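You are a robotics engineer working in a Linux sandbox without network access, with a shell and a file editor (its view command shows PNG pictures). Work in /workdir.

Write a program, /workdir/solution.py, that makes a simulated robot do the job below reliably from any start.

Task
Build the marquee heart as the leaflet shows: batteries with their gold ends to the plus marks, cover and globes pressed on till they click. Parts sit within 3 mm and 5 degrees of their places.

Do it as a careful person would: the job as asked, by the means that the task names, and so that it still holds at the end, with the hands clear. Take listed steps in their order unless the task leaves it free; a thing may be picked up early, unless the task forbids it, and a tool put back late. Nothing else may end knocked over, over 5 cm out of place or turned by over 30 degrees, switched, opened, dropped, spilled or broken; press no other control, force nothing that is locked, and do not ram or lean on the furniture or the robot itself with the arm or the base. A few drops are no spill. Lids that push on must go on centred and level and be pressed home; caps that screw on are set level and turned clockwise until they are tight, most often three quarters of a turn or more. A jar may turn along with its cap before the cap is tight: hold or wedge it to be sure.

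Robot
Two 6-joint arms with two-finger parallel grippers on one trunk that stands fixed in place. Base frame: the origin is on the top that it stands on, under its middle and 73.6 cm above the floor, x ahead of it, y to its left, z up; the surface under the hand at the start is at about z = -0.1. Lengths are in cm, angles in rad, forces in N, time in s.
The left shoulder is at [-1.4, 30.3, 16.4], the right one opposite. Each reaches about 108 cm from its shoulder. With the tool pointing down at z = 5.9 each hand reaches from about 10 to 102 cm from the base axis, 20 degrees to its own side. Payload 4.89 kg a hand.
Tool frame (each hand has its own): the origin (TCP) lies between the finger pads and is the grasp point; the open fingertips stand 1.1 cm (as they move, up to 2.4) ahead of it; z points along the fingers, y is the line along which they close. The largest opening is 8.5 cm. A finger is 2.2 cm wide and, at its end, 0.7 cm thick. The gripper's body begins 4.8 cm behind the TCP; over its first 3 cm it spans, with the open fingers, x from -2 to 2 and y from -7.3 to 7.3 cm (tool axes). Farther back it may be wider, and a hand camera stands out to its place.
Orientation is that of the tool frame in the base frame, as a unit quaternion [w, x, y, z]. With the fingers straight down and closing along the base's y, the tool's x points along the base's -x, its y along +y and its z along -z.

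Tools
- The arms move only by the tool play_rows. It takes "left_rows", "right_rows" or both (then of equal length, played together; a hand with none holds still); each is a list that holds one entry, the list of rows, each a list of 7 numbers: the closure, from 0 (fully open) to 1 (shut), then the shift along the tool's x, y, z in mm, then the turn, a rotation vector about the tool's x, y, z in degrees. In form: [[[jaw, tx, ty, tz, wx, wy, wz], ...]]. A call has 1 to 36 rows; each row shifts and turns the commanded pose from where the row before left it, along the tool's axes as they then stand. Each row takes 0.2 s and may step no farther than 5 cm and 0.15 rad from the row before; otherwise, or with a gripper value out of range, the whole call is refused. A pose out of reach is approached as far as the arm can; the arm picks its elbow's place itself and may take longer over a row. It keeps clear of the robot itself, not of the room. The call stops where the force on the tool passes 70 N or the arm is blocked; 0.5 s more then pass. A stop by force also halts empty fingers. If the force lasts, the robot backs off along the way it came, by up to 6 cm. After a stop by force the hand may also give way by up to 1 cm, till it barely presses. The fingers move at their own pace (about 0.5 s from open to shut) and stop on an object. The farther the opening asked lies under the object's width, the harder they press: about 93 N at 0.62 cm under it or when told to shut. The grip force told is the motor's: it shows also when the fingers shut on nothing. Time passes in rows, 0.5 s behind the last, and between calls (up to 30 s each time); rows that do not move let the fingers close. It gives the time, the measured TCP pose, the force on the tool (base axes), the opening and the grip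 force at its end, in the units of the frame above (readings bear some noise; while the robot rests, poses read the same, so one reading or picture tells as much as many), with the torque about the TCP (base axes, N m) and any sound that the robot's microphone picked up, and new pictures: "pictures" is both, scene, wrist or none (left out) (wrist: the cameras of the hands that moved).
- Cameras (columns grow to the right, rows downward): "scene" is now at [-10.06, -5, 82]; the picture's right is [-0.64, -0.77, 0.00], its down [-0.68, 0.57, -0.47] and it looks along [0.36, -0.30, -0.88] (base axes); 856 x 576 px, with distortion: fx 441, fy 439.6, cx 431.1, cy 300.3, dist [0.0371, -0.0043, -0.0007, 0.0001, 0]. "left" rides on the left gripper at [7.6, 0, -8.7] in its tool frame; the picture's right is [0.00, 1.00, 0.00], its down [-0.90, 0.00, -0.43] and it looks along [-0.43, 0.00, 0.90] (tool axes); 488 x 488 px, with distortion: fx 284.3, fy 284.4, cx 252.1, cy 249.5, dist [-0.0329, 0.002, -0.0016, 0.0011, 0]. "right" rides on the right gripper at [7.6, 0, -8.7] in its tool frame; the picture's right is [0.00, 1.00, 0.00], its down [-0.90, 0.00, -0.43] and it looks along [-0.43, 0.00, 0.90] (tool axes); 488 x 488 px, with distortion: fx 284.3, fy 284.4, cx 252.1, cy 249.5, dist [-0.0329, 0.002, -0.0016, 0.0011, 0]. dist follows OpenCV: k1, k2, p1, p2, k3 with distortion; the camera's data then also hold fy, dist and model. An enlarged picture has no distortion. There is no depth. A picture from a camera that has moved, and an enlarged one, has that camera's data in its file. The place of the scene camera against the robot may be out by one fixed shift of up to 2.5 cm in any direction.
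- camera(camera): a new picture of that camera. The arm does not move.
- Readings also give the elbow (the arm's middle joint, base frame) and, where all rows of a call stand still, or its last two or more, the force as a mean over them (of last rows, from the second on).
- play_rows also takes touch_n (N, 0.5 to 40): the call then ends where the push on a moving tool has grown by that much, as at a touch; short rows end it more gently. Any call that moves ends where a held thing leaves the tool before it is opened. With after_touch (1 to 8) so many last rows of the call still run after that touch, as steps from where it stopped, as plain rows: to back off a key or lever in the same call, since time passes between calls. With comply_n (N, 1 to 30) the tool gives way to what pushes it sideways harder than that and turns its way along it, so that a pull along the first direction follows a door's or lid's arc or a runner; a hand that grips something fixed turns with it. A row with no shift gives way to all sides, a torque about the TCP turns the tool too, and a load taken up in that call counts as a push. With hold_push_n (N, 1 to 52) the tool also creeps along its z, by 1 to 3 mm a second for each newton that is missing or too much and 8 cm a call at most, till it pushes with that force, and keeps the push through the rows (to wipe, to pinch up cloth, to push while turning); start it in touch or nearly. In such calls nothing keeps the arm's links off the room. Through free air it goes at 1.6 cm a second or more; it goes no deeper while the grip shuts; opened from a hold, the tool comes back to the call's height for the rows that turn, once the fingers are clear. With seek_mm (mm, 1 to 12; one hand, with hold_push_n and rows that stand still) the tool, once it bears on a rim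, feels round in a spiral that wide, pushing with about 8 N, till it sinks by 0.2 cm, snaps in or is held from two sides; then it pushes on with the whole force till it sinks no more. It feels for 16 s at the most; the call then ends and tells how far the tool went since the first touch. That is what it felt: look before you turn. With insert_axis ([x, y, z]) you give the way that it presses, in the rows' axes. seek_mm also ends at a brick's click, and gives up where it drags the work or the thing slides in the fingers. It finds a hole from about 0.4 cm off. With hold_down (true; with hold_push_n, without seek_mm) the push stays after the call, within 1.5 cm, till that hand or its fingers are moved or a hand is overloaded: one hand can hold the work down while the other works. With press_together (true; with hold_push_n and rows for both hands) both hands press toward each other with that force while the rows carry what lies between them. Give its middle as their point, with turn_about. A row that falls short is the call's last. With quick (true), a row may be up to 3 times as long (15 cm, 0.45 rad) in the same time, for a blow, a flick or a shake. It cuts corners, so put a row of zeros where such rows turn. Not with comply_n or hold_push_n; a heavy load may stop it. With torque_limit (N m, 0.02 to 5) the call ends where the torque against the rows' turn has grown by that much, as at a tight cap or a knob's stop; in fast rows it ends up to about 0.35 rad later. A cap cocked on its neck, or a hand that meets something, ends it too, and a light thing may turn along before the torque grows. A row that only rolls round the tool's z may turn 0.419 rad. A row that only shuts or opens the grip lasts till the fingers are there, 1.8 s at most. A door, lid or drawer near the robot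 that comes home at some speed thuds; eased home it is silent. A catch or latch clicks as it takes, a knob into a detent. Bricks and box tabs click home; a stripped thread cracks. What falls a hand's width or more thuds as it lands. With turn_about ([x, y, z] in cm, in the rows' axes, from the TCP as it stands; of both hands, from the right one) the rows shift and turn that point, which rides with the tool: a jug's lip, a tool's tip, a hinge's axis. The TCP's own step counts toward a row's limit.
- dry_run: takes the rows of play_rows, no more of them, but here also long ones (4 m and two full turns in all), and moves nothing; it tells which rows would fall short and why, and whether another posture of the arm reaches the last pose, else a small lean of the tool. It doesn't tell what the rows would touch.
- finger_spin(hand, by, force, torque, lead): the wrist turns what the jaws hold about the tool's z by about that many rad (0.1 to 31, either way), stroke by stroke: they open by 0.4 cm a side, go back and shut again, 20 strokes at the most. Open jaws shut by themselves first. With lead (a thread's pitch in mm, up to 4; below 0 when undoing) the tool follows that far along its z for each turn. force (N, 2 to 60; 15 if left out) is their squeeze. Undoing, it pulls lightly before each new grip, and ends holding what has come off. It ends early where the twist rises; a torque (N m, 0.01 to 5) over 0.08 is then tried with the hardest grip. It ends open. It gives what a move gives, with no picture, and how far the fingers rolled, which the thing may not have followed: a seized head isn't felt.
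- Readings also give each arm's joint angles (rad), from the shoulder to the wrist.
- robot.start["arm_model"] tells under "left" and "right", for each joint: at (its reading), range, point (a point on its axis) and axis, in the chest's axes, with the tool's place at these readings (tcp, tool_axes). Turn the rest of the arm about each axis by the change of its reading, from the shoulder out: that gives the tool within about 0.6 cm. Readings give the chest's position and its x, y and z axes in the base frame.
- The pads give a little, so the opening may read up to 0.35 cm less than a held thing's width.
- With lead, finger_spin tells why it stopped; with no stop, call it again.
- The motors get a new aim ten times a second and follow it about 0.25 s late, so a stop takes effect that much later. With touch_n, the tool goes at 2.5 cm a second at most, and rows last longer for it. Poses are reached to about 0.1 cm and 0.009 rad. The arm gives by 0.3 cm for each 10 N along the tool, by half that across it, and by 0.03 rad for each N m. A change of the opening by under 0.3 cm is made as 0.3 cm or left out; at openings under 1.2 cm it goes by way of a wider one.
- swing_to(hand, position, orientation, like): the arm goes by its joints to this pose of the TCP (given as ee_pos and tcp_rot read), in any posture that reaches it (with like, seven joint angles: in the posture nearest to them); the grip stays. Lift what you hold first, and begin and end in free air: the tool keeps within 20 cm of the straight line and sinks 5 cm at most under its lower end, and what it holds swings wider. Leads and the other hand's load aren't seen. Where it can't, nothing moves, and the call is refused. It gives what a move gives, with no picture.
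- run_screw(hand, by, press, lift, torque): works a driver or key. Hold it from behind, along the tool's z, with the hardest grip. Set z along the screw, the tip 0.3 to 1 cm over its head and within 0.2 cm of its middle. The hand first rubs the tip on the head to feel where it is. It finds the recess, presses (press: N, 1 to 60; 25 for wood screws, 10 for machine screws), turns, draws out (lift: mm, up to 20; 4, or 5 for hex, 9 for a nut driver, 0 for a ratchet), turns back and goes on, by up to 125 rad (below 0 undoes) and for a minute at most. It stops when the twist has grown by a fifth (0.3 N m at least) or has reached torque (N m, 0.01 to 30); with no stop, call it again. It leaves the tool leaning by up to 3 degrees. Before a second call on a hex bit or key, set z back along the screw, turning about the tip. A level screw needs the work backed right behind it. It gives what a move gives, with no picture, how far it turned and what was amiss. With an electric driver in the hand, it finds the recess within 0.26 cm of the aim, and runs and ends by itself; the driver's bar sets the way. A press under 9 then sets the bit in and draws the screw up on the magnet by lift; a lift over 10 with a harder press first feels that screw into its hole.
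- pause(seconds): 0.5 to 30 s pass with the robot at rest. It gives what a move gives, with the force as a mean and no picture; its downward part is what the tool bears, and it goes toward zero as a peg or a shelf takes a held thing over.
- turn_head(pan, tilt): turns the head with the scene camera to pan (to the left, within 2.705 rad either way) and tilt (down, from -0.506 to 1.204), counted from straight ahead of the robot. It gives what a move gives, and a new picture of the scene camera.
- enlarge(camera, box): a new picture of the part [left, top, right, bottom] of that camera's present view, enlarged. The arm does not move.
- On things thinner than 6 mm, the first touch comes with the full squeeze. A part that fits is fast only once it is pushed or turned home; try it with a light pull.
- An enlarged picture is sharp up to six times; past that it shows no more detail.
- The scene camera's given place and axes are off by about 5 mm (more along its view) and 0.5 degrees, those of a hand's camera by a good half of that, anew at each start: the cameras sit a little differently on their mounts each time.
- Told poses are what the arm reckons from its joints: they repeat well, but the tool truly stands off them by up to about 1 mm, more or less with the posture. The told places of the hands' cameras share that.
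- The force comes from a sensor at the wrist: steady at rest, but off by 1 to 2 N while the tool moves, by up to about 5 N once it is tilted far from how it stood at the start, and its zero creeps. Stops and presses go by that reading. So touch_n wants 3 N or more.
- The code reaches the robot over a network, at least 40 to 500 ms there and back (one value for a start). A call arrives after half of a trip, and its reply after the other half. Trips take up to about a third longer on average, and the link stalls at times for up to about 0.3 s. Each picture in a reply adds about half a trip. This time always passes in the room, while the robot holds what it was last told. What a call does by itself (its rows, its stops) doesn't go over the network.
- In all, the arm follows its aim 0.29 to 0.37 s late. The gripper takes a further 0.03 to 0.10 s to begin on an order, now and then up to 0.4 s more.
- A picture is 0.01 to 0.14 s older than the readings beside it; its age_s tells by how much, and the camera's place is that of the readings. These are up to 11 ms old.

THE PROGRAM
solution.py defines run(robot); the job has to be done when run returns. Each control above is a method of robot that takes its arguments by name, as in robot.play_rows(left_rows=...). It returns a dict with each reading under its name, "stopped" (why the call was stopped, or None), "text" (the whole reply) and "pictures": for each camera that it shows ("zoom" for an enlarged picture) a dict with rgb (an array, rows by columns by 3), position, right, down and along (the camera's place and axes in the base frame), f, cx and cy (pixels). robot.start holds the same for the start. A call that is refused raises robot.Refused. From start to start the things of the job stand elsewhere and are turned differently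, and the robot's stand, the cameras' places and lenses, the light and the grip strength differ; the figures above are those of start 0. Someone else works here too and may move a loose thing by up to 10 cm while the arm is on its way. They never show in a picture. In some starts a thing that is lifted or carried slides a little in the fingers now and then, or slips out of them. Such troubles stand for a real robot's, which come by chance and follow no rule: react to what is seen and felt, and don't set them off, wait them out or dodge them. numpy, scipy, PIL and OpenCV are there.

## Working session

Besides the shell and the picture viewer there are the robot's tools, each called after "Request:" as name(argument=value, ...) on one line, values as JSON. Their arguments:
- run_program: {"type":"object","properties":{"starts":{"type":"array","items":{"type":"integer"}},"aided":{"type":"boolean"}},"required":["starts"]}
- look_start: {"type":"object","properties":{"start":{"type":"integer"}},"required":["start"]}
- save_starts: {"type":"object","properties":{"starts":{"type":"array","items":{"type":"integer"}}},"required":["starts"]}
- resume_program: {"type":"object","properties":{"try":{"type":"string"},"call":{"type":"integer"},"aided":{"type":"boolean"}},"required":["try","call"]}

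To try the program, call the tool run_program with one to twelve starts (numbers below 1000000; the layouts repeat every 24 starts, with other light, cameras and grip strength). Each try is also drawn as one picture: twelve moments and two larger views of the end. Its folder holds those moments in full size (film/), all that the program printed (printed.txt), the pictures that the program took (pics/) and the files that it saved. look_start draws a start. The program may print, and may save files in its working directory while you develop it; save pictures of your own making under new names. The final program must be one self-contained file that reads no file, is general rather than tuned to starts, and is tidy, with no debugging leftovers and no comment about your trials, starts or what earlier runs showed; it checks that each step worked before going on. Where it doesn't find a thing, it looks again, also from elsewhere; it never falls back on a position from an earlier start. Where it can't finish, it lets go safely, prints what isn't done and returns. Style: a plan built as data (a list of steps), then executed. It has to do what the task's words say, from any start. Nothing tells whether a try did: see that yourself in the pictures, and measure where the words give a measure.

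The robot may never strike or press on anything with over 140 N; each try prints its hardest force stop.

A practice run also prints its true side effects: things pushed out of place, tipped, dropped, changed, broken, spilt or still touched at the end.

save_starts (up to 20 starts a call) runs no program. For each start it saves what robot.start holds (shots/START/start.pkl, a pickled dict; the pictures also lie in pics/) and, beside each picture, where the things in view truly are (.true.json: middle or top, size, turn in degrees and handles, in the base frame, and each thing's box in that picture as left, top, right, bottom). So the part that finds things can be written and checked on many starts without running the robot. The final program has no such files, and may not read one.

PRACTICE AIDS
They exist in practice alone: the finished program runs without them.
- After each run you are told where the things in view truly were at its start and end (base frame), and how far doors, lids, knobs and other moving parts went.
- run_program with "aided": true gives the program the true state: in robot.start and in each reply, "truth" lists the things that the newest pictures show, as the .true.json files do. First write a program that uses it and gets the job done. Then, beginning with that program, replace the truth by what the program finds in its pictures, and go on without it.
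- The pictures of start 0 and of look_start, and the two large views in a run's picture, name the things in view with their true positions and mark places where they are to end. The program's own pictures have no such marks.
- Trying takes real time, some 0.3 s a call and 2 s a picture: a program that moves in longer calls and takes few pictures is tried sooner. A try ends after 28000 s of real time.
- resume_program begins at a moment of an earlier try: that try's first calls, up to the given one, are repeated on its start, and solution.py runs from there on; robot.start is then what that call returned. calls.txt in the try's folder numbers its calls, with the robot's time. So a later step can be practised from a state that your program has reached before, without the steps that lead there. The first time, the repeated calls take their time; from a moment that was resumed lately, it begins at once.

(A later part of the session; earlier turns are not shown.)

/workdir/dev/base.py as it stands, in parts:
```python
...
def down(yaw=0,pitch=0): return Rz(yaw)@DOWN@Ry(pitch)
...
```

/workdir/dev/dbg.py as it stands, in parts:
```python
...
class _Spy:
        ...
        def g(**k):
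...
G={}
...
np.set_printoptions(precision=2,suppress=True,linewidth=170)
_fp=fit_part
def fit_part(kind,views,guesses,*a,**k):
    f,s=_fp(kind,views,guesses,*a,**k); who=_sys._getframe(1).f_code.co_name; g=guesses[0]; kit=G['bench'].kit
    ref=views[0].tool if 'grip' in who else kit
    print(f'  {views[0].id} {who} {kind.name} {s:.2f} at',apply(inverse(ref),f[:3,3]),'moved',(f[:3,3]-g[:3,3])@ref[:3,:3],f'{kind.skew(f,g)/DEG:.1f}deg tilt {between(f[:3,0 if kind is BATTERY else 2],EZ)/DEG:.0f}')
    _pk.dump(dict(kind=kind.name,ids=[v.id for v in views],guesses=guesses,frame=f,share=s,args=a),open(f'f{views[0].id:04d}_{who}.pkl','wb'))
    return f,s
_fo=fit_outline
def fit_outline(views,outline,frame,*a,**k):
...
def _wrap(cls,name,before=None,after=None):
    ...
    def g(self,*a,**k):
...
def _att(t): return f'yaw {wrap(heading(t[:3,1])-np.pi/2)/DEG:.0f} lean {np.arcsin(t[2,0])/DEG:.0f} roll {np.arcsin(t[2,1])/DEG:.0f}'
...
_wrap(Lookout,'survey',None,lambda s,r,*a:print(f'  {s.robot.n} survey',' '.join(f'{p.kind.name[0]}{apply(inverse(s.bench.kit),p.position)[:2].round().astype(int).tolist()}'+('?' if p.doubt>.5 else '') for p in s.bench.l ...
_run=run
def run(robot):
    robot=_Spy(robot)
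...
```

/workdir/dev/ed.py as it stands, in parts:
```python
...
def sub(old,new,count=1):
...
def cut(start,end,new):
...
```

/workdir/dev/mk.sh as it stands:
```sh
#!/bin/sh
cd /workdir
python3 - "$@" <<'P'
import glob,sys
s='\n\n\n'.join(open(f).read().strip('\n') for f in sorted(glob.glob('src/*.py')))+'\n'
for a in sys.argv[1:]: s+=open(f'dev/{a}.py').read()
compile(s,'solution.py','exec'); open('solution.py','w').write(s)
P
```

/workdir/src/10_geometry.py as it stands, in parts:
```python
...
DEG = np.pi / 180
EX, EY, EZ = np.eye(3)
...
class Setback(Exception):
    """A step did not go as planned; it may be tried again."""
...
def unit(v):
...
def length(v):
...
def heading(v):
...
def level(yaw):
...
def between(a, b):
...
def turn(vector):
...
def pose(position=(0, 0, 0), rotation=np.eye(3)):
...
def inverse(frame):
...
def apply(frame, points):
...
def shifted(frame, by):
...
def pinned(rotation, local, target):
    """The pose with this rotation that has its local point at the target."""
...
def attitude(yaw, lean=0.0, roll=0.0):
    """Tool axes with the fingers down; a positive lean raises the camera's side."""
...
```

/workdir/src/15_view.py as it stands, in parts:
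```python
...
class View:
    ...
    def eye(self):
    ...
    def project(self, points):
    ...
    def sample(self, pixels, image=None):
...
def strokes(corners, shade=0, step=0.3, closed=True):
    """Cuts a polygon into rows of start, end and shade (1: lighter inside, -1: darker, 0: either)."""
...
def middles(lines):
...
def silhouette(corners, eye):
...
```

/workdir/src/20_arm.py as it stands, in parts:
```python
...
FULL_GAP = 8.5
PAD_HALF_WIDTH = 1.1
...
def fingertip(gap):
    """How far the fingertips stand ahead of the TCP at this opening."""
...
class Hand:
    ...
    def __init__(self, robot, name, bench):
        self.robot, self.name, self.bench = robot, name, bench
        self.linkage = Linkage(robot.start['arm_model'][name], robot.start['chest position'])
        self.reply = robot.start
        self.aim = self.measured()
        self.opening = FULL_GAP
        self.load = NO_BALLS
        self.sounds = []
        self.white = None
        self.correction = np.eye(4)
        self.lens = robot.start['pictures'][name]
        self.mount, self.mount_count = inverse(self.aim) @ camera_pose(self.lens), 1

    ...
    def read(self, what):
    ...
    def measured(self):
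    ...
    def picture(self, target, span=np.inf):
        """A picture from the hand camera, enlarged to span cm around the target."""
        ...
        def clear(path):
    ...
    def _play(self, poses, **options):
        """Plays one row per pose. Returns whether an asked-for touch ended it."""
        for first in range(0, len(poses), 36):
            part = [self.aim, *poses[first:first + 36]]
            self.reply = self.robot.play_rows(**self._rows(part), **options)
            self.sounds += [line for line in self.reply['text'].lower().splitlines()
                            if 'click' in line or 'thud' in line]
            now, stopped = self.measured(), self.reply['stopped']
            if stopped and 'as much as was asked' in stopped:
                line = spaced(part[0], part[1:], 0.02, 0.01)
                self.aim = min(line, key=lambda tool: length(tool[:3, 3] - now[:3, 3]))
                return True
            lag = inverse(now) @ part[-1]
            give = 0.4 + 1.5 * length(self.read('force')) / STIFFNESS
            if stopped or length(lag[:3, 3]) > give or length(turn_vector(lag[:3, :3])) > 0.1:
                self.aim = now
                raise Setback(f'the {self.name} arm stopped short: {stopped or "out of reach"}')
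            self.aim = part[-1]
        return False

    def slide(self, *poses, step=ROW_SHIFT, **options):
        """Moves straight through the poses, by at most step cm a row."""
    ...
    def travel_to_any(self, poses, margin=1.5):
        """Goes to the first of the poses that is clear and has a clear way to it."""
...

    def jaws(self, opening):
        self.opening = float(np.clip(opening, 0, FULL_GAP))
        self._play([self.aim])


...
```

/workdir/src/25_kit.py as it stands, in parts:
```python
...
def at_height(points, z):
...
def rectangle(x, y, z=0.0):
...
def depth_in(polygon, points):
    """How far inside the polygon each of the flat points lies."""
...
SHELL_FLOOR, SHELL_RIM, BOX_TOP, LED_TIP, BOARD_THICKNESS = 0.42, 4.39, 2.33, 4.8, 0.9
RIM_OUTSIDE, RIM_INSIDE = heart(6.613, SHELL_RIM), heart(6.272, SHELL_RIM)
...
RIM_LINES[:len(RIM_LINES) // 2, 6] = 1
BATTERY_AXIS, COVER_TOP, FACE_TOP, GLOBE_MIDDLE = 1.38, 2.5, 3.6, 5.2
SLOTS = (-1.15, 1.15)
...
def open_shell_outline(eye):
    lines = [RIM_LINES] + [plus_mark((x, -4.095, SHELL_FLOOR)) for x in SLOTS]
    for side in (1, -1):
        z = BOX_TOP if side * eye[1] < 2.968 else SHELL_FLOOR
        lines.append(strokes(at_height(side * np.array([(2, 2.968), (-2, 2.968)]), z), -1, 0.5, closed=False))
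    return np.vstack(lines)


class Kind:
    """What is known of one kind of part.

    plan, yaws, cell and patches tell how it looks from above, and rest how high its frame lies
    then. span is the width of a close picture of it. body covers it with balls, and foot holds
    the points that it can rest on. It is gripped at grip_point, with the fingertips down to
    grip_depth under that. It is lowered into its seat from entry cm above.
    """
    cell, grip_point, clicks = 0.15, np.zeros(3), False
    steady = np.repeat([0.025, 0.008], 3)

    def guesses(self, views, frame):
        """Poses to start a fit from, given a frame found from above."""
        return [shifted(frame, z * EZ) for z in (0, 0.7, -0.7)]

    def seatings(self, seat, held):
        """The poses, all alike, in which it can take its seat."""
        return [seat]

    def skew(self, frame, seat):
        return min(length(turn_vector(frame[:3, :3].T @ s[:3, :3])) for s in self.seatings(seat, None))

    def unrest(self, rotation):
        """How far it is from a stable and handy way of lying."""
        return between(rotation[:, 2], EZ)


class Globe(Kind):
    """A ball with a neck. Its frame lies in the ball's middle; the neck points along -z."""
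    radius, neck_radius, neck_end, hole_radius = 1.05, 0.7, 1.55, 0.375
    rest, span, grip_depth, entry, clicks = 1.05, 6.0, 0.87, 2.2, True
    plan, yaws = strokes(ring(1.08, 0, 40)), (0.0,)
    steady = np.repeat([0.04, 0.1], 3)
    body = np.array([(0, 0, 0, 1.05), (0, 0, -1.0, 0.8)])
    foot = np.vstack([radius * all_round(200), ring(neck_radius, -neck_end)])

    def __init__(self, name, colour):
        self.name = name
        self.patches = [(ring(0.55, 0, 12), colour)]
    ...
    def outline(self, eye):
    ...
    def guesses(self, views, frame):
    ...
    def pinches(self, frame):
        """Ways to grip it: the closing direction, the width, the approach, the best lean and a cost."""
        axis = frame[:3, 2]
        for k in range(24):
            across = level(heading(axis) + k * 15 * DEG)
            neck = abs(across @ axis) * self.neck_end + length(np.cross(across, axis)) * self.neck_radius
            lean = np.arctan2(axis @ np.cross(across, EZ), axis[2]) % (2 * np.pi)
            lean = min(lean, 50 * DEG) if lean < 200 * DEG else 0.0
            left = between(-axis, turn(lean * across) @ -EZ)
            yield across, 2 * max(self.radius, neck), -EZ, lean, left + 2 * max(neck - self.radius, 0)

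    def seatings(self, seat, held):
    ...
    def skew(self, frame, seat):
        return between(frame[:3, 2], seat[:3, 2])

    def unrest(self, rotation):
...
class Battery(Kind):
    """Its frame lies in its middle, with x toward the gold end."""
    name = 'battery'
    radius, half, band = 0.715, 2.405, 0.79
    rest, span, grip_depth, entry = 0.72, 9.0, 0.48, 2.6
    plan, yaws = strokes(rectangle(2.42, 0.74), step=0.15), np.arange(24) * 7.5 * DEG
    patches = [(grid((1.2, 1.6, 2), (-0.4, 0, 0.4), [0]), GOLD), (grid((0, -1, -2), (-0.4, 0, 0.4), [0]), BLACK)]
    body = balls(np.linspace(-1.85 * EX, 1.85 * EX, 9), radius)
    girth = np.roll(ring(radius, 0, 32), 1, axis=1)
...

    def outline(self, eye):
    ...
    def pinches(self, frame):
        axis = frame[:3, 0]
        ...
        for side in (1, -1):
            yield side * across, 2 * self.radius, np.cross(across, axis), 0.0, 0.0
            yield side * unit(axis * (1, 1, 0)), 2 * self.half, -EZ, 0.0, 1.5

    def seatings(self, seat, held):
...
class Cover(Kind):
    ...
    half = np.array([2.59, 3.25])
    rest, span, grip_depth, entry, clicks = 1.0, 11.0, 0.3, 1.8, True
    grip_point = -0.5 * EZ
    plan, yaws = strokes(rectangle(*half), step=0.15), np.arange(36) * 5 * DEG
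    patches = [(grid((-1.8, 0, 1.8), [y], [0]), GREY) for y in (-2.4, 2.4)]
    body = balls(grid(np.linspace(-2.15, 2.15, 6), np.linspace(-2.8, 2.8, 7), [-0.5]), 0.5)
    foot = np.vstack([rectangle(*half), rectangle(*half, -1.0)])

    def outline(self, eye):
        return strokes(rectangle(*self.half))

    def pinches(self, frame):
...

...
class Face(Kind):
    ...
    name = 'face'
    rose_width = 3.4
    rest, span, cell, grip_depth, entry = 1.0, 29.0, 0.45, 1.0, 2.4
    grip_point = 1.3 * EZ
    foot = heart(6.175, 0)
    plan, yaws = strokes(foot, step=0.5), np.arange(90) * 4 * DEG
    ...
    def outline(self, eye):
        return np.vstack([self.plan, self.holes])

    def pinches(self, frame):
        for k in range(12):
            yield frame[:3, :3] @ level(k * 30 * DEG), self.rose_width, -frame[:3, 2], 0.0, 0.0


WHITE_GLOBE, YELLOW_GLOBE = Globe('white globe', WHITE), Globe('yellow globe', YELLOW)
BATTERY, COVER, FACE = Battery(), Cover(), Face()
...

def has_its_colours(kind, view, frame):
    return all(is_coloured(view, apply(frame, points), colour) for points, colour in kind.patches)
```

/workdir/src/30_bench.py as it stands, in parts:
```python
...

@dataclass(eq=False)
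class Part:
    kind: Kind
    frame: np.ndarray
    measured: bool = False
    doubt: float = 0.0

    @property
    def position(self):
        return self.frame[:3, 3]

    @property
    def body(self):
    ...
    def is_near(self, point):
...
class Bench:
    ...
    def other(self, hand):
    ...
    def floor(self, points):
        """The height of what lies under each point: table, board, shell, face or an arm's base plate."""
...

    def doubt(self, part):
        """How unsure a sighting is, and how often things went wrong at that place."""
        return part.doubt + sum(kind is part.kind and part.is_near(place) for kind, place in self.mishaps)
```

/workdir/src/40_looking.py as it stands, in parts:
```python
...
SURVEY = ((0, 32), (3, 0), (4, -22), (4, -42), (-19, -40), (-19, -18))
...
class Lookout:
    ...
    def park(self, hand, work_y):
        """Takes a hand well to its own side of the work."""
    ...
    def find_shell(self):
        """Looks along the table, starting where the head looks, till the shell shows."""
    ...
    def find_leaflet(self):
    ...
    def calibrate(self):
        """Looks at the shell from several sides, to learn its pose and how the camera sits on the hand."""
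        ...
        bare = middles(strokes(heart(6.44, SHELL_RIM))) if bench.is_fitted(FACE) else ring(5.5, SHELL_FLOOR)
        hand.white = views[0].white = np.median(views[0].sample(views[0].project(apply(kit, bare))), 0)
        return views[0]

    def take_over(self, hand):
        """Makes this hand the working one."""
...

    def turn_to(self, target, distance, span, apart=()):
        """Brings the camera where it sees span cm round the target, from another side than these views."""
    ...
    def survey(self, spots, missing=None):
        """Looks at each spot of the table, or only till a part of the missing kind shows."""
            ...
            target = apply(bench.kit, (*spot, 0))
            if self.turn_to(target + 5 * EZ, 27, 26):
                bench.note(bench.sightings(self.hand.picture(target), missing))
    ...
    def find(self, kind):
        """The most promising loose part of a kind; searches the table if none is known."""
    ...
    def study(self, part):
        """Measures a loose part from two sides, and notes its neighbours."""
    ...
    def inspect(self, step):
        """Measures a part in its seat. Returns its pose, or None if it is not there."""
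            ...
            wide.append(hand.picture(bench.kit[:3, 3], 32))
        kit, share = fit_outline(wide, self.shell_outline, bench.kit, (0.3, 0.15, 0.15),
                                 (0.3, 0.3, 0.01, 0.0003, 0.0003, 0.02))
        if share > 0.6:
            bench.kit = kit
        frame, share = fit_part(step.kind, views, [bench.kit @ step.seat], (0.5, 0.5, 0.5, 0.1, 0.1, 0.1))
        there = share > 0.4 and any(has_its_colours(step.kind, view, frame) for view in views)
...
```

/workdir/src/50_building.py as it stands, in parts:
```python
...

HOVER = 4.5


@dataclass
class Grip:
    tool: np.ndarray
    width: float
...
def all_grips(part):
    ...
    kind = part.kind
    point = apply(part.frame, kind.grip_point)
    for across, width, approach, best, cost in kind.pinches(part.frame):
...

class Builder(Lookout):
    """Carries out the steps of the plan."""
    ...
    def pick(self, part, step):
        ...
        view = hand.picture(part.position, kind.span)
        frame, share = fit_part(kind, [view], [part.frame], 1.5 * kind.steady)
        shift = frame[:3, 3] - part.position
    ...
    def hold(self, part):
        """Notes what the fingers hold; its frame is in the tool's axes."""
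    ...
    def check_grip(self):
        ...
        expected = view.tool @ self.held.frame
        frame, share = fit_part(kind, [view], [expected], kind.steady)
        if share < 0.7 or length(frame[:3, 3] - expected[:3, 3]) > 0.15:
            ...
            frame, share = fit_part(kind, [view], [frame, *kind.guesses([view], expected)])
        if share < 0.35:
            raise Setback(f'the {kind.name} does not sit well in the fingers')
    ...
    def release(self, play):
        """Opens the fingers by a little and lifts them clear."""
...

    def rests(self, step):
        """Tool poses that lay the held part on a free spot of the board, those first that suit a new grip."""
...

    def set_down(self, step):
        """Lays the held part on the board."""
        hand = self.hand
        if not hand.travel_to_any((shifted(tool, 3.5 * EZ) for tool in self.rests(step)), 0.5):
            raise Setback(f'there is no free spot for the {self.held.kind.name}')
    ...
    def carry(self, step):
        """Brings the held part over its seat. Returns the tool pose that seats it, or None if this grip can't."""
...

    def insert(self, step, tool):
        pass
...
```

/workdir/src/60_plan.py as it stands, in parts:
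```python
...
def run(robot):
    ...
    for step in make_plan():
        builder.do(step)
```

View /workdir/pics/a.png

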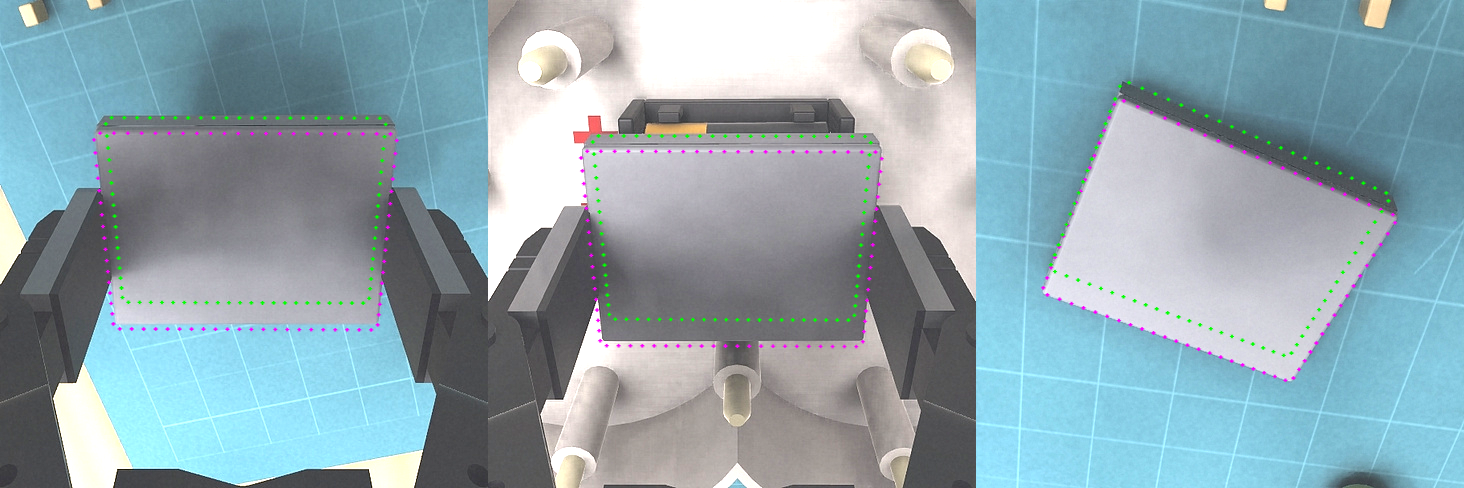

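```bash
cd /workdir && cat > dev/t.py <<'E'
from ed import *
sub("BATTERY_AXIS, COVER_TOP, FACE_TOP, GLOBE_MIDDLE = 1.38, 2.5, 3.6, 5.2","BATTERY_AXIS, COVER_TOP, FACE_TOP, GLOBE_MIDDLE = 1.47, 2.5, 3.87, 5.43")
sub("rose_width = 3.4","rose_width = 3.0")
sub("""        return strokes(rectangle(*self.half))
""","""        hull = strokes(silhouette(self.foot, eye))
        return np.vstack([strokes(rectangle(*self.half)), hull[middles(hull)[:, 2] < 0]])
""")
sub("rectangle(*half, -1.0)])","rectangle(*half, -0.94)])")
sub("    grip_point = -0.5 * EZ\n","")
sub("    grip_point = 1.3 * EZ\n","")
cut("class Kind:","    def guesses",'''class Kind:
    """What is known of one kind of part.

    plan, yaws, cell and patches tell how it looks from above, and rest how high its frame lies
    then. span is the width of a close picture of it, and steady how little it moves if nothing
    happens to it. body covers it with balls, and foot holds the points that it can rest on.
    The fingertips go down to grip_depth under the middle of a pinch. It is lowered into its
    seat from entry cm above, and has found the way in once it is less than caught cm above.
    """
    cell, clicks = 0.15, True
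    steady = np.repeat([0.025, 0.008], 3)

    def seated_outline(self, eye):
        return self.outline(eye)

''')
sub("class Kind:",'''@dataclass
class Pinch:
    """A way to take a part between the fingers, with the lean that suits it best."""
    middle: np.ndarray
    across: np.ndarray
    width: float
    approach: np.ndarray
    cost: float = 0.0
    lean: float = 0.0


class Kind:''')
sub("rest, span, grip_depth, entry, clicks = 1.05, 6.0, 0.87, 2.2, True","rest, span, grip_depth, entry, caught = 1.05, 6.0, 0.85, 2.0, 0.55")
sub("rest, span, grip_depth, entry = 0.72, 9.0, 0.48, 2.6","rest, span, grip_depth, entry, caught = 0.72, 9.0, 0.46, 2.5, 0.85")
sub("rest, span, grip_depth, entry, clicks = 1.0, 11.0, 0.3, 1.8, True","rest, span, grip_depth, entry, caught = 0.95, 11.0, 0.3, 1.8, 0.55")
sub("rest, span, cell, grip_depth, entry = 1.0, 29.0, 0.45, 1.0, 2.4","rest, span, grip_depth, entry, caught = 1.0, 29.0, 1.0, 2.2, 0.2\n    cell, clicks = 0.45, False")
sub('''        """Ways to grip it: the closing direction, the width, the approach, the best lean and a cost."""
''','''        """The fingers lean along the neck, so that it can be turned to point down."""
''')
sub("""            yield across, 2 * max(self.radius, neck), -EZ, lean, left + 2 * max(neck - self.radius, 0)
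""","""            half = max(self.radius, neck)
            yield Pinch(frame[:3, 3], across, 2 * half, -EZ, left + 2 * (half - self.radius), lean)
""")
sub("""            yield side * across, 2 * self.radius, np.cross(across, axis), 0.0, 0.0
            yield side * unit(axis * (1, 1, 0)), 2 * self.half, -EZ, 0.0, 1.5
""","""            for along in (0, 1.2, -1.2):
                yield Pinch(frame[:3, 3] + along * axis, side * across, 2 * self.radius,
                            np.cross(across, axis), 0.4 * abs(along))
            yield Pinch(frame[:3, 3], side * unit(axis * (1, 1, 0)), 2 * self.half + 0.2, -EZ, 1.2)
""")
sub("""        for side in (1, -1):
            for k, cost in ((1, 0.0), (0, 0.3)):
                yield side * frame[:3, k], 2 * self.half[k], -frame[:3, 2], 0.0, cost
""","""        for side, k, along in product((1, -1), (1, 0), (0, 1.3, -1.3)):
            middle = apply(frame, -0.38 * EZ) + along * frame[:3, 1 - k]
            yield Pinch(middle, side * frame[:3, k], 2 * self.half[k], -frame[:3, 2], 0.3 * (1 - k + abs(along)))
""")
sub("yield frame[:3, :3] @ level(k * 30 * DEG), self.rose_width, -frame[:3, 2], 0.0, 0.0","yield Pinch(apply(frame, 1.3 * EZ), frame[:3, :3] @ level(k * 30 * DEG), self.rose_width, -frame[:3, 2])")
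sub("""        return np.vstack([self.plan, self.holes])
""","""        return np.vstack([self.plan, self.holes])

    def seated_outline(self, eye):
        edge = middles(self.plan)
        at_rim = edge + (eye - edge) * (SHELL_RIM - FACE_TOP) / eye[2]
        return np.vstack([self.plan[depth_in(RIM_INSIDE, at_rim) > 0.05], self.holes])
""")
cut("def fit_part(kind","def has_its_colours",'''def fit_part(kind, views, guesses):
    """The pose in which a part fits the views best, and the share of its outline that was found."""
    reaches = kind.span * np.array([0.06, 0.04, 0.02, 0.012, 0.012])
    return max((fit_outline(views, kind.outline, guess, reaches) for guess in guesses), key=lambda fit: fit[1])


def refit_part(kind, views, expected, outline=None):
    """As fit_part, for a part whose pose is known: it is taken to have moved no more than the views demand."""
    fits = [fit_outline(views, outline or kind.outline, expected, reaches, freedom * kind.steady)
            for freedom, reaches in ((1, (0.15, 0.15)), (4, (0.3, 0.15, 0.15)), (14, (0.6, 0.4, 0.2, 0.15)))]
    return next(fit for fit in fits if fit[1] > max(share for _, share in fits) - 0.15)


''')
cut("    point = apply(part.frame, kind.grip_point)","class Builder",'''    for pinch in kind.pinches(part.frame):
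        axes = np.c_[np.cross(pinch.across, pinch.approach), pinch.across, pinch.approach]
        for lean in {pinch.lean, 1.12 * pinch.lean, *(DEG * np.array([-35, -18, 0, 18, 35, 45]))}:
            offset = 0.47 * np.clip(lean / (40 * DEG), -1, 1)
            depth = (kind.grip_depth - (PAD_HALF_WIDTH - abs(offset)) * abs(np.sin(lean))) / np.cos(lean)
            for rise, play in product((0, 0.3), (0.6, 0.25)):
                tool = pinned(axes @ turn(lean * EY), (-offset, 0, fingertip(pinch.width) - depth),
                              pinch.middle + rise * kind.grip_depth * EZ)
                yield Grip(tool, pinch.width, min(pinch.width + 2 * play, FULL_GAP),
                           pinch.cost + abs(lean - pinch.lean) + 3 * rise + 0.3 * (0.6 - play))


''')
sub("fit_part(kind, [view], [part.frame], 1.5 * kind.steady)","refit_part(kind, [view], part.frame)")
cut("        frame, share = fit_part(kind, [view], [expected], kind.steady)","        if share < 0.35",'''        frame, share = refit_part(kind, [view], expected)
        if share < 0.5:
            frame, share = fit_part(kind, [view], [frame, *kind.guesses([view], expected)])
''')
sub("fit_part(step.kind, views, [bench.kit @ step.seat], (0.5, 0.5, 0.5, 0.1, 0.1, 0.1))","refit_part(step.kind, views, bench.kit @ step.seat, step.kind.seated_outline)")
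sub("        self.sounds = []\n","        self.clicks = 0\n")
sub("""            self.sounds += [line for line in self.reply['text'].lower().splitlines()
                            if 'click' in line or 'thud' in line]
""","""            self.clicks += sum(line.startswith('heard') and ('snap' in line or 'click' in line)
                               for line in self.reply['text'].splitlines())
""")
sub("if self.turn_to(target + 5 * EZ, 27, 26):","if self.turn_to(target + 5 * EZ, 27, 28):")
# looking
cut("    def take_over(self","    def turn_to",'''    def follow_shell(self, views, lift=0.003):
        """Corrects the shell's pose by these views. Returns whether they show it where it was."""
        kit, share = fit_outline(views, self.shell_outline, self.bench.kit, (0.3, 0.15, 0.15),
                                 (0.3, 0.3, lift, 0.0003, 0.0003, 0.02))
        if share > 0.55:
            self.bench.kit = kit
        return share > 0.55

    def check_shell(self):
        """Measures the shell again; if it is not where it was, looks for it."""
        views, centre = [], apply(self.bench.kit, (0, 0, SHELL_RIM + 2))
        for _ in range(2):
            if self.turn_to(centre, 28, 24, views):
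                views.append(self.hand.picture(centre, 28))
        if not self.follow_shell(views, lift=0.1):
            self.bench.kit = self.find_shell()
            self.calibrate()
        return views

    def take_over(self, hand):
        """Makes this hand the working one."""
        if hand is not self.hand:
            self.park(self.hand, self.bench.kit[1, 3])
            self.hand = hand
            if hand.white is not None:
                self.check_shell()
        if hand.white is None:
            self.calibrate()

''')
sub("""        kit, share = fit_outline(wide, self.shell_outline, bench.kit, (0.3, 0.15, 0.15),
                                 (0.3, 0.3, 0.01, 0.0003, 0.0003, 0.02))
        if share > 0.6:
            bench.kit = kit
""","""        self.follow_shell(wide)
""")
sub('''    def doubt(self, part):
        """How unsure a sighting is, and how often things went wrong at that place."""
        return part.doubt + sum(kind is part.kind and part.is_near(place) for kind, place in self.mishaps)
''','''    def failures(self, part):
        """The hands that failed to pick up such a part at this place, one entry for each time."""
        return [hand for hand, kind, place in self.mishaps if kind is part.kind and part.is_near(place)]

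    def doubt(self, part):
        return part.doubt + len(self.failures(part))
''')
cut("    def insert(self, step, tool):",None,'''    def press(self, home, rest_force, limit, clicks=None):
        """Pushes down, ever harder, till the count of clicks passes this one or the tool bears firmly at home."""
        hand = self.hand
        for _ in range(16):
            push = hand.read('force')[2] - rest_force
            clicked = clicks is None or hand.clicks > clicks
            if push > limit or (clicked and push > 7 and hand.measured()[2, 3] < home + 0.15):
                break
            if hand.measured()[2, 3] < home - 0.4:
                break
            hand.slide(shifted(hand.aim, -0.22 * EZ))
        hand.slide(shifted(hand.aim, max(hand.measured()[2, 3] - hand.aim[2, 3] - 0.03, 0) * EZ))

    def insert(self, step, tool):
        """Lowers the held part into its seat; where it lands on an edge, tries again a little aside."""
        hand, kind, clicks = self.hand, step.kind, self.hand.clicks
        rest_force = hand.read('force')[2]
        across = unit(tool[:3, 1] * (1, 1, 0))
        for ahead, aside in FEELING_ROUND:
            target = shifted(tool, ahead * np.cross(across, EZ) + aside * across)
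            hand.slide(shifted(target, (hand.aim[2, 3] - tool[2, 3]) * EZ))
            touched = hand.slide(shifted(target, -0.6 * EZ), step=0.2, touch_n=6)
            if not touched and hand.clicks == clicks:
                raise Setback(f'the {kind.name} met nothing at its seat')
            if hand.clicks > clicks or hand.aim[2, 3] < tool[2, 3] + kind.caught:
                self.press(tool[2, 3], rest_force, HELD_PUSH, clicks if kind.clicks else None)
                return
            hand.slide(shifted(hand.aim, 0.6 * EZ))
        raise Setback(f'the {kind.name} does not go into its seat')

    def press_home(self, step, frame):
        """Presses on a part that lies in its seat, with the tips of the shut fingers."""
        hand, seat = self.hand, self.bench.kit @ step.seat
        top = step.kind.foot[:, 2].max() + fingertip(0)
        hand.jaws(0)
        over = [pose(frame[:3, 3] + (top + 1.5) * EZ, attitude(heading(seat[:3, 0]) + k * np.pi / 2)) for k in range(4)]
        if hand.travel_to_any(sorted(over, key=lambda tool: between(tool[:3, 0], hand.aim[:3, 0])), 0.3):
            rest_force, clicks = hand.read('force')[2], hand.clicks
            hand.slide(shifted(hand.aim, -2.5 * EZ), step=0.2, touch_n=6)
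            self.press(seat[2, 3] + top, rest_force, FULL_PUSH, clicks if step.kind.clicks else None)
            hand.slide(shifted(hand.aim, 6 * EZ))
        hand.jaws(FULL_GAP)

    def sits(self, step, frame):
        seat = self.bench.kit @ step.seat
        return (frame is not None and length(frame[:3, 3] - seat[:3, 3]) < 0.22
                and step.kind.skew(frame, seat) < 4 * DEG)

    def secure(self, step, clicks):
        """Checks that the part has clicked into its seat, and presses it home if it has not."""
        bench, kind = self.bench, step.kind
        for presses_left in (2, 1, 0):
            frame = self.inspect(step)
            if self.sits(step, frame) and (self.hand.clicks > clicks or not kind.clicks):
                bench.fitted.append(Part(kind, bench.kit @ step.seat, measured=True))
                return
            seat = bench.kit @ step.seat
            if frame is None or not presses_left or length((frame - seat)[:2, 3]) > 0.4:
                break
            self.press_home(step, frame)
        bench.loose.append(Part(kind, seat if frame is None else frame, doubt=-1))
        raise Setback(f'the {kind.name} has not taken its seat')

    # ---- the steps

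    def hand_for(self, part):
        def cost(hand):
            reach = max(length((place - hand.linkage.shoulder)[:2]) for place in (part.position, self.bench.kit[:3, 3]))
            return max(reach - 74, 0) / 6 + self.bench.failures(part).count(hand) + 1.2 * (hand is not self.hand)

        return min(self.bench.hands, key=cost)

    def attempt(self, step):
        """Fetches a part for the step and fits it. Returns False if it had to be laid down for a better grip."""
        part = self.find(step.kind)
        try:
            self.take_over(self.hand_for(part))
            self.study(part)
            self.pick(part, step)
        except Setback:
            self.bench.mishaps.append((self.hand, part.kind, part.position))
            raise
        tool, clicks = self.carry(step), self.hand.clicks
        if tool is None:
            self.set_down()
            return False
        self.insert(step, tool)
        self.release(0.5)
        self.secure(step, clicks)
        return True

    def free_hand(self):
        """After a setback: lays down what is still held, and leaves the hand open and clear."""
        hand = self.hand
        for _ in range(3):
            try:
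                hand.jaws(hand.opening)
                if self.held and hand.gap > 0.6:
                    hand.rise(self.bench.kit[2, 3] + 11)
                    self.set_down()
                elif self.held:
                    below = at_height([hand.aim[:3, 3]], self.bench.floor(hand.aim[:3, 3])[0] + 1)[0]
                    self.bench.loose.append(Part(self.held.kind, pose(below), doubt=-1))
                    self.hold(None)
                elif hand.opening == 0:
                    hand.jaws(hand.gap + 0.6)
                hand.rise(self.bench.kit[2, 3] + 11)
                hand.jaws(FULL_GAP)
                return
            except Setback as trouble:
                print(f'while freeing the hand: {trouble}')

    def do(self, step):
        """Carries out one step. Returns whether it is done."""
        for _ in range(ATTEMPTS):
            try:
                if self.attempt(step):
                    return True
            except Setback as trouble:
                print(f'{step.name}: {trouble}')
                self.free_hand()
        return False

    def prepare(self):
        for hand in self.bench.hands:
            hand.rise(38)
        self.bench.kit = self.find_shell()
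        self.find_leaflet()
        self.park(self.bench.other(self.hand), self.bench.kit[1, 3])
        self.calibrate()
        self.survey(SURVEY)
''')
sub("HOVER = 4.5\n","""HOVER = 4.5
ATTEMPTS = 12
HELD_PUSH, FULL_PUSH = 22.0, 52.0
FEELING_ROUND = ((0, 0), (0.12, 0), (-0.12, 0), (0, 0.12), (0, -0.12), (0.25, 0), (-0.25, 0),
                 (0.15, 0.15), (-0.15, -0.15), (0.15, -0.15), (-0.15, 0.15))
""")
sub("def rests(self, step):","def rests(self):"); sub("def set_down(self, step):","def set_down(self):"); sub("self.rests(step)","self.rests()")
sub("    def jaws(self, opening):",'''    def rise(self, height):
        if self.aim[2, 3] < height - 0.5:
            self.slide(shifted(self.aim, (height - self.aim[2, 3]) * EZ), step=2.5)

    def jaws(self, opening):''')
sub("""        return between(frame[:3, 2], seat[:3, 2])
""","""        \"\"\"On its post it can only lean about the mouth of its neck, and that shifts the ball.\"\"\"
        return max(length((frame - seat)[:2, 3]) - 0.05, 0) / self.neck_end
""")
sub("""        hand.white = views[0].white = np.median(views[0].sample(views[0].project(apply(kit, bare))), 0)
        return views[0]
""","""        hand.white = np.median(views[0].sample(views[0].project(apply(kit, bare))), 0)
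""")
sub("        builder.do(step)\n","        if not builder.do(step):\n            print('not done', step.name)\n            return\n")
E
python3 dev/t.py && python3 - <<'E'
p='/workdir/dev/dbg.py'; s=open(p).read()
i=s.index('_fp=fit_part'); j=s.index('_fo=fit_outline')
s=s[:i]+'''def _logfit(kind,views,g,f,s,who,guesses):
    kit=G['bench'].kit; ref=views[0].tool if 'grip' in who else kit; ax=0 if kind is BATTERY else 2
    ang=between(f[:3,ax],g[:3,ax]) if kind not in(COVER,FACE) else kind.skew(f,g)
    print(f'  {views[0].id} {who} {kind.name} {s:.2f} at',apply(inverse(ref),f[:3,3]),'moved',(f[:3,3]-g[:3,3])@ref[:3,:3],f'{ang/DEG:.1f}deg tilt {between(f[:3,ax],EZ)/DEG:.0f}')
    _pk.dump(dict(kind=kind.name,ids=[v.id for v in views],guesses=guesses,frame=f,share=s),open(f'f{views[0].id:04d}_{who}.pkl','wb'))
_fp,_rp=fit_part,refit_part
def fit_part(kind,views,guesses):
    f,s=_fp(kind,views,guesses); _logfit(kind,views,guesses[0],f,s,_sys._getframe(1).f_code.co_name,guesses); return f,s
def refit_part(kind,views,g,*a):
    f,s=_rp(kind,views,g,*a); _logfit(kind,views,g,f,s,_sys._getframe(1).f_code.co_name,[g]); return f,s
'''+s[j:]
s=s.replace("_run=run\n","""_wrap(Builder,'insert',lambda s,st,t:(G.update(seat=t),print(f'  {s.robot.n} insert {_att(t)} gap {s.hand.gap}')))
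_wrap(Builder,'press',lambda s,home,f0,*a:G.update(home=home,f0=f0,trace=[f'{s.hand.aim[2,3]-home:.2f}']),lambda s,r,*a:print('    press',' '.join(G.pop('trace'))))
_wrap(Builder,'press_home',lambda s,*a:print(f'  {s.robot.n} PRESS HOME'))
def _slid(h,r,*a,**k):
    if 'trace' in G: G['trace'].append(f"{h.measured()[2,3]-G['home']:.2f}/{h.read('force')[2]-G['f0']:.0f}N")
    elif _sys._getframe(2).f_code.co_name=='insert' and k.get('touch_n'): print('    touch',r,h.aim[:3,3]-G['seat'][:3,3])
_wrap(Hand,'slide',None,_slid)
_log=open('log.txt','w'); _print=print
def print(*a):
    _print(*a,file=_log,flush=True)
    if not str(a[0]).startswith((' ','=')): _print(*a)
_run=run
""")
open(p,'w').write(s)
E
dev/mk.sh dbg
```

```text
(no output)
```

Request:
run_program(starts=[0,3])

```text
start 0: the program ran to its end; ended at 945 s after 638 calls; force stops 0; side effects: none; picture: runs/013_start0/film.png
truly, at the start (base frame, cm): heart face middle [31.7, -13.7, 2.7], turned -31.0 degrees; battery middle [5.4, -75.6, 0.7], turned 130.0 degrees; battery middle [24.1, -63.4, 1.5], turned 89.0 degrees; battery cover middle [22.4, -73.6, 1.3], turned -17.0 degrees; bulb globe middle [36.2, -73.1, 1.9], turned 6.0 degrees; bulb globe middle [28.4, -62.0, 1.9], turned 22.0 degrees; bulb globe middle [45.4, -54.8, 1.9], turned -32.0 degrees; bulb globe middle [27.7, -81.9, 1.9], turned -94.0 degrees; bulb globe middle [32.3, -69.6, 2.1], turned -92.0 degrees; bulb globe middle [44.5, -87.6, 1.9], turned -180.0 degrees; bulb globe middle [48.6, -81.8, 1.0], turned -50.0 degrees; bulb globe middle [33.2, -92.4, 0.9], turned -142.0 degrees; bulb globe middle [38.3, -62.9, 1.9], turned -153.0 degrees
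truly, at the end (base frame, cm): heart face middle [31.7, -46.9, 5.6], turned -92.0 degrees; bulb globe middle [37.1, -47.0, 6.0], turned 76.0 degrees; bulb globe middle [24.3, -46.6, 6.0], turned -22.0 degrees; bulb globe middle [28.2, -50.7, 6.0], turned -110.0 degrees; bulb globe middle [40.1, -42.3, 6.0], turned 130.0 degrees; bulb globe middle [28.4, -42.7, 6.0], turned -49.0 degrees; bulb globe middle [39.9, -51.8, 6.0], turned -48.0 degrees; bulb globe middle [37.7, -37.6, 6.0], turned 120.0 degrees; bulb globe middle [32.5, -38.8, 6.0], turned -53.0 degrees; marquee heart leaflet middle [58.0, -47.9, 13.2], turned -92.0 degrees; heart shell middle [31.6, -46.8, 3.2], turned -92.0 degrees; project board middle [31.2, -46.8, 1.0], turned -92.0 degrees; blue shorts middle [12.5, 15.9, 3.1], its own corners (two of the hem, then the upper outer ends) [[8.1, 17.5, 0.1], [8.8, 4.7, 0.1], [19.7, 3.9, 0.5], [22.6, 16.8, 0.2]], the middle of its top edge [14.7, 8.1, 0.1], 18% lying open
END calls 638 t 944 cpu 53

start 3: the program ran to its end; ended at 1051 s after 836 calls; force stops 0; side effects: none; picture: runs/013_start3/film.png
truly, at the start (base frame, cm): heart face middle [36.8, 45.3, 1.8], turned -8.0 degrees; battery middle [23.3, -28.2, 0.8], turned -142.0 degrees; battery middle [47.5, -8.3, 0.8], turned 91.0 degrees; battery cover middle [16.5, -16.1, 0.2], turned -54.0 degrees; bulb globe middle [34.2, -24.5, 1.1], turned -31.0 degrees; bulb globe middle [36.3, -7.8, 1.4], turned -89.0 degrees; bulb globe middle [32.3, -12.2, 1.1], turned 39.0 degrees; bulb globe middle [34.3, -29.1, 1.1], turned -28.0 degrees; bulb globe middle [32.3, -6.1, 1.1], turned -10.0 degrees; bulb globe middle [42.1, -33.6, 0.3], turned -40.0 degrees; bulb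 globe middle [42.7, -16.7, 1.1], turned 24.0 degrees; bulb globe middle [38.9, -26.9, 1.1], turned -94.0 degrees; bulb globe middle [47.3, -21.9, 1.1], turned 4.0 degrees; bulb globe middle [41.6, -6.6, 1.1], turned -26.0 degrees; marquee heart leaflet middle [60.8, 10.1, 12.4], turned -89.0 degrees; heart shell middle [34.3, 9.7, 2.5], turned -89.0 degrees
truly, at the end (base frame, cm): heart face middle [34.6, 9.6, 4.9], turned -89.0 degrees; battery middle [34.0, 9.6, 1.6], turned -89.0 degrees; bulb globe middle [40.2, 19.1, 5.3], turned -110.0 degrees; bulb globe middle [27.1, 9.5, 5.3], turned -88.0 degrees; bulb globe middle [31.1, 13.6, 5.3], turned -76.0 degrees; bulb globe middle [35.3, 1.6, 5.3], turned 87.0 degrees; bulb globe middle [31.2, 5.6, 5.3], turned 65.0 degrees; bulb globe middle [43.0, 5.1, 5.3], turned -46.0 degrees; bulb globe middle [40.0, 9.7, 5.3], turned 160.0 degrees; bulb globe middle [35.0, 17.7, 5.3], turned -53.0 degrees; bulb globe middle [40.5, 0.4, 5.3], turned 118.0 degrees; bulb globe middle [42.8, 14.5, 5.3], turned -163.0 degrees; marquee heart leaflet middle [60.8, 10.1, 12.4], turned -89.0 degrees; heart shell middle [34.4, 9.7, 2.5], turned -89.0 degrees; project board middle [34.1, 9.7, 0.2], turned -89.0 degrees; blue shorts middle [11.7, 71.2, 2.4], its own corners (two of the hem, then the upper outer ends) [[7.2, 72.5, -0.7], [8.6, 59.8, -0.7], [19.5, 59.6, -0.2], [21.7, 72.7, -0.5]], the middle of its top edge [14.4, 63.6, -0.7], 19% lying open
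the cover: the cover does not go into its seat
END calls 836 t 1050 cpu 60
```

```bash
cd /workdir; mkdir -p bak && cp -r src bak/013; head -64 runs/013_start0/log.txt | tail -56 | cut -c1-150; echo; sed -n '/== the cover/,/== white globe 1/p' runs/013_start3/log.txt | cut -c1-150
```

```text
  49 insert yaw -92 lean 0 roll -0 gap 1.43
    touch True [0.   0.   0.54]
   [call 55 play_rows] ['heard: snap']
    press 0.54 0.55/7N 0.40/9N 0.40/17N 0.01/10N 0.01/1N
  62 follow_shell shell 0.85 [ 32.22 -46.95   0.77] moved [-0.03 -0.05 -0.  ] [-0.   -0.    0.23]
  61 inspect battery 0.73 at [-1.11  0.03  1.45] moved [ 0.04 -0.02 -0.02] 0.1deg tilt 90
== battery 2 call 66 t 100 cpu 12
  70 study battery 0.86 at [ -7.56 -16.77   0.61] moved [-0.07 -0.15 -0.11] 1.3deg tilt 90
  74 grip right yaw 89 lean -18 roll 0 w 1.43 open 2.63 cost 2.06
  75 pick battery 0.86 at [ -7.54 -16.75   0.64] moved [0.02 0.03 0.02] 0.2deg tilt 90
  80 check_grip battery 0.95 at [1.35 0.01 1.82] moved [0.01 0.01 0.  ] 0.4deg tilt 90
  83 check_grip battery 0.86 at [1.38 0.01 1.77] moved [ 0.03 -0.01 -0.05] 0.4deg tilt 90
  84 insert yaw -92 lean -18 roll -0 gap 1.43
    touch True [0.   0.   0.52]
    press 0.52 0.52/3N 0.51/9N 0.39/13N 0.35/20N 0.34/23N 0.34/0N
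  98 follow_shell shell 0.82 [ 32.15 -46.87   0.76] moved [-0.07  0.08 -0.  ] [-0.01  0.    0.15]
  97 inspect battery 0.61 at [1.13 0.07 1.49] moved [-0.02  0.02  0.02] 0.4deg tilt 90
  102 PRESS HOME
   [call 107 play_rows] ['heard: snap']
    press 0.24 0.20/4N 0.15/8N 0.02/12N 0.05/2N
  114 inspect battery 0.64 at [1.16 0.03 1.45] moved [ 0.01 -0.02 -0.02] 0.5deg tilt 90
== the cover call 119 t 170 cpu 14
  123 study cover 0.82 at [ -8.84 -27.     0.83] moved [-0.07 -0.02 -0.11] 1.9deg tilt 0
  127 grip right yaw 73 lean 0 roll -0 w 6.50 open 7.70 cost 0.00
  128 pick cover 0.99 at [ -8.83 -27.04   0.83] moved [ 0.01 -0.03  0.  ] 0.1deg tilt 0
  133 check_grip cover 1.00 at [ 0.03 -0.    1.11] moved [ 0.03 -0.    0.02] 0.3deg tilt 0
  136 check_grip cover 0.90 at [ 0.02 -0.01  1.11] moved [-0. -0.  0.] 0.1deg tilt 0
  137 insert yaw -2 lean 0 roll -0 gap 6.51
    touch True [0.  0.  0.3]
    press 0.30 0.29/6N 0.28/12N 0.28/18N 0.27/28N 0.29/4N
  150 follow_shell shell 0.80 [ 32.11 -46.92   0.76] moved [-0.04 -0.05 -0.  ] [ 0.   -0.    0.06]
  149 inspect cover 0.94 at [0.03 0.02 2.69] moved [0.03 0.02 0.19] 1.1deg tilt 1
  153 PRESS HOME
   [call 164 play_rows] ['heard: snap']
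    press 0.38 0.36/6N 0.34/12N 0.33/18N 0.31/24N 0.30/30N 0.29/36N 0.18/41N 0.17/49N 0.17/54N 0.26/4N
  172 follow_shell shell 0.79 [ 32.17 -46.94   0.76] moved [ 0.06 -0.02 -0.  ] [ 0.   -0.    0.03]
  171 inspect cover 0.93 at [0.02 0.02 2.63] moved [0.02 0.02 0.13] 0.6deg tilt 1
== the face call 175 t 241 cpu 15
  178 study face 0.97 at [-1.17 33.61  0.94] moved [-0.2   0.04 -0.07] 4.9deg tilt 5
  182 grip right yaw -1 lean 0 roll -5 w 3.00 open 4.20 cost 0.00
  183 pick face 0.98 at [-1.19 33.61  0.92] moved [-0.02  0.   -0.02] 0.1deg tilt 5
  188 check_grip face 0.79 at [-0.    0.01  2.66] moved [-0.    0.    0.02] 0.4deg tilt 5
  191 check_grip face 0.86 at [-0.01  0.01  2.66] moved [-0.01  0.   -0.01] 0.2deg tilt 1
  192 insert yaw -62 lean -0 roll -0 gap 3.0
    touch True [ 0.    0.   -0.04]
    press -0.04 -0.06/4N -0.06/12N -0.06/4N
  203 follow_shell shell 0.95 [ 32.24 -46.95   0.76] moved [ 0.07 -0.01  0.  ] [ 0.   0.  -0.1]
  202 inspect face 0.59 at [-0.01 -0.04  3.86] moved [-0.01 -0.04 -0.01] 0.2deg tilt 0
== white globe 1 call 206 t 282 cpu 17
  209 study white globe 0.69 at [13.15 -7.7   1.08] moved [-0.  0.  0.] 10.2deg tilt 92
  213 grip right yaw 167 lean 18 roll 0 w 2.15 open 3.35 cost 2.38
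  214 pick white globe 1.00 at [13.22 -7.73  1.06] moved [ 0.07 -0.03 -0.02] 0.6deg tilt 91
  219 check_grip white globe 0.87 at [-0.22  0.01  1.81] moved [0.   0.01 0.  ] 2.3deg tilt 90
  219 SET DOWN
  228 study white globe 0.71 at [  0.83 -22.65   1.48] moved [ 0.   -0.01 -0.  ] 8.1deg tilt 1
  232 grip right yaw -113 lean 1 roll 0 w 2.10 open 3.30 cost 0.00

== the cover call 116 t 152 cpu 11
  119 study cover 0.99 at [-18.94 -25.55   0.62] moved [0.12 0.07 0.5 ] 9.1deg tilt 9
  123 grip right yaw 36 lean 10 roll -5 w 6.50 open 7.70 cost 0.31
  124 pick cover 0.77 at [-18.91 -25.56   0.63] moved [ 0.04 -0.01  0.01] 0.2deg tilt 9
  129 check_grip cover 0.88 at [-0.08 -0.01  1.37] moved [ 0.01 -0.01  0.  ] 0.3deg tilt 9
  131 check_grip cover 0.90 at [ 0.01 -0.01  1.1 ] moved [ 0.09 -0.01 -0.27] 6.7deg tilt 7
  132 insert yaw 1 lean 24 roll -0 gap 6.51
    touch True [0.   0.   0.74]
    touch True [0.12 0.   0.82]
    touch True [-0.12 -0.    1.32]
    touch True [-0.    0.12  1.3 ]
    touch True [ 0.   -0.12  1.33]
    touch True [0.25 0.   0.76]
    touch True [-0.25 -0.    1.3 ]
    touch True [0.15 0.15 0.8 ]
    touch True [-0.15 -0.15  1.3 ]
    touch True [ 0.15 -0.15  1.26]
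    touch True [-0.15  0.15  1.27]
the cover: the cover does not go into its seat
  167 SET DOWN
  179 study cover 0.94 at [-11.99 -10.11   0.95] moved [ 0.02 -0.   -0.05] 2.1deg tilt 0
  183 grip right yaw 68 lean 0 roll -0 w 6.50 open 7.70 cost 0.00
  184 pick cover 1.00 at [-12.01 -10.12   0.94] moved [-0.03 -0.01 -0.01] 0.2deg tilt 0
  189 check_grip cover 0.98 at [ 0.07 -0.01  1.13] moved [ 0.07 -0.01  0.03] 0.3deg tilt 0
  191 check_grip cover 0.98 at [ 0.08 -0.01  1.13] moved [ 0.01 -0.   -0.  ] 0.1deg tilt 1
  192 insert yaw 1 lean 0 roll -0 gap 6.51
    touch True [0.   0.   0.28]
   [call 197 play_rows] ['heard: snap']
    press 0.28 0.26/5N 0.25/9N 0.14/13N 0.15/2N
  204 follow_shell shell 0.87 [35.06  9.76  0.05] moved [ 0.03  0.08 -0.  ] [ 0.   -0.01  0.12]
  203 inspect cover 0.85 at [0.02 0.01 2.66] moved [0.02 0.01 0.16] 0.9deg tilt 1
== the face call 207 t 260 cpu 14
  211 calibrate shell 1.00 [35.11  9.79  0.13] moved [0.05 0.02 0.08] [0.03 0.08 0.18]
  223 study face 0.98 at [ 2.52 36.04  0.68] moved [-0.01 -0.17 -0.28] 5.0deg tilt 5
  227 grip left yaw 112 lean 4 roll 2 w 3.00 open 4.20 cost 0.11
  228 pick face 0.96 at [ 2.47 36.06  0.67] moved [-0.06  0.02 -0.  ] 0.1deg tilt 5
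  233 check_grip face 0.88 at [0.01 0.01 2.61] moved [ 0.01  0.01 -0.02] 0.3deg tilt 5
  235 check_grip face 0.72 at [ 0.02 -0.01  2.57] moved [ 0.01 -0.02 -0.04] 4.1deg tilt 3
  236 insert yaw 33 lean -4 roll -0 gap 3.0
    touch True [ 0.  0. -0.]
    press -0.00 -0.00/6N -0.00/14N -0.00/0N
  246 inspect face 0.77 at [0.04 0.04 3.86] moved [ 0.04  0.04 -0.01] 0.1deg tilt 0
== white globe 1 call 251 t 332 cpu 17
```

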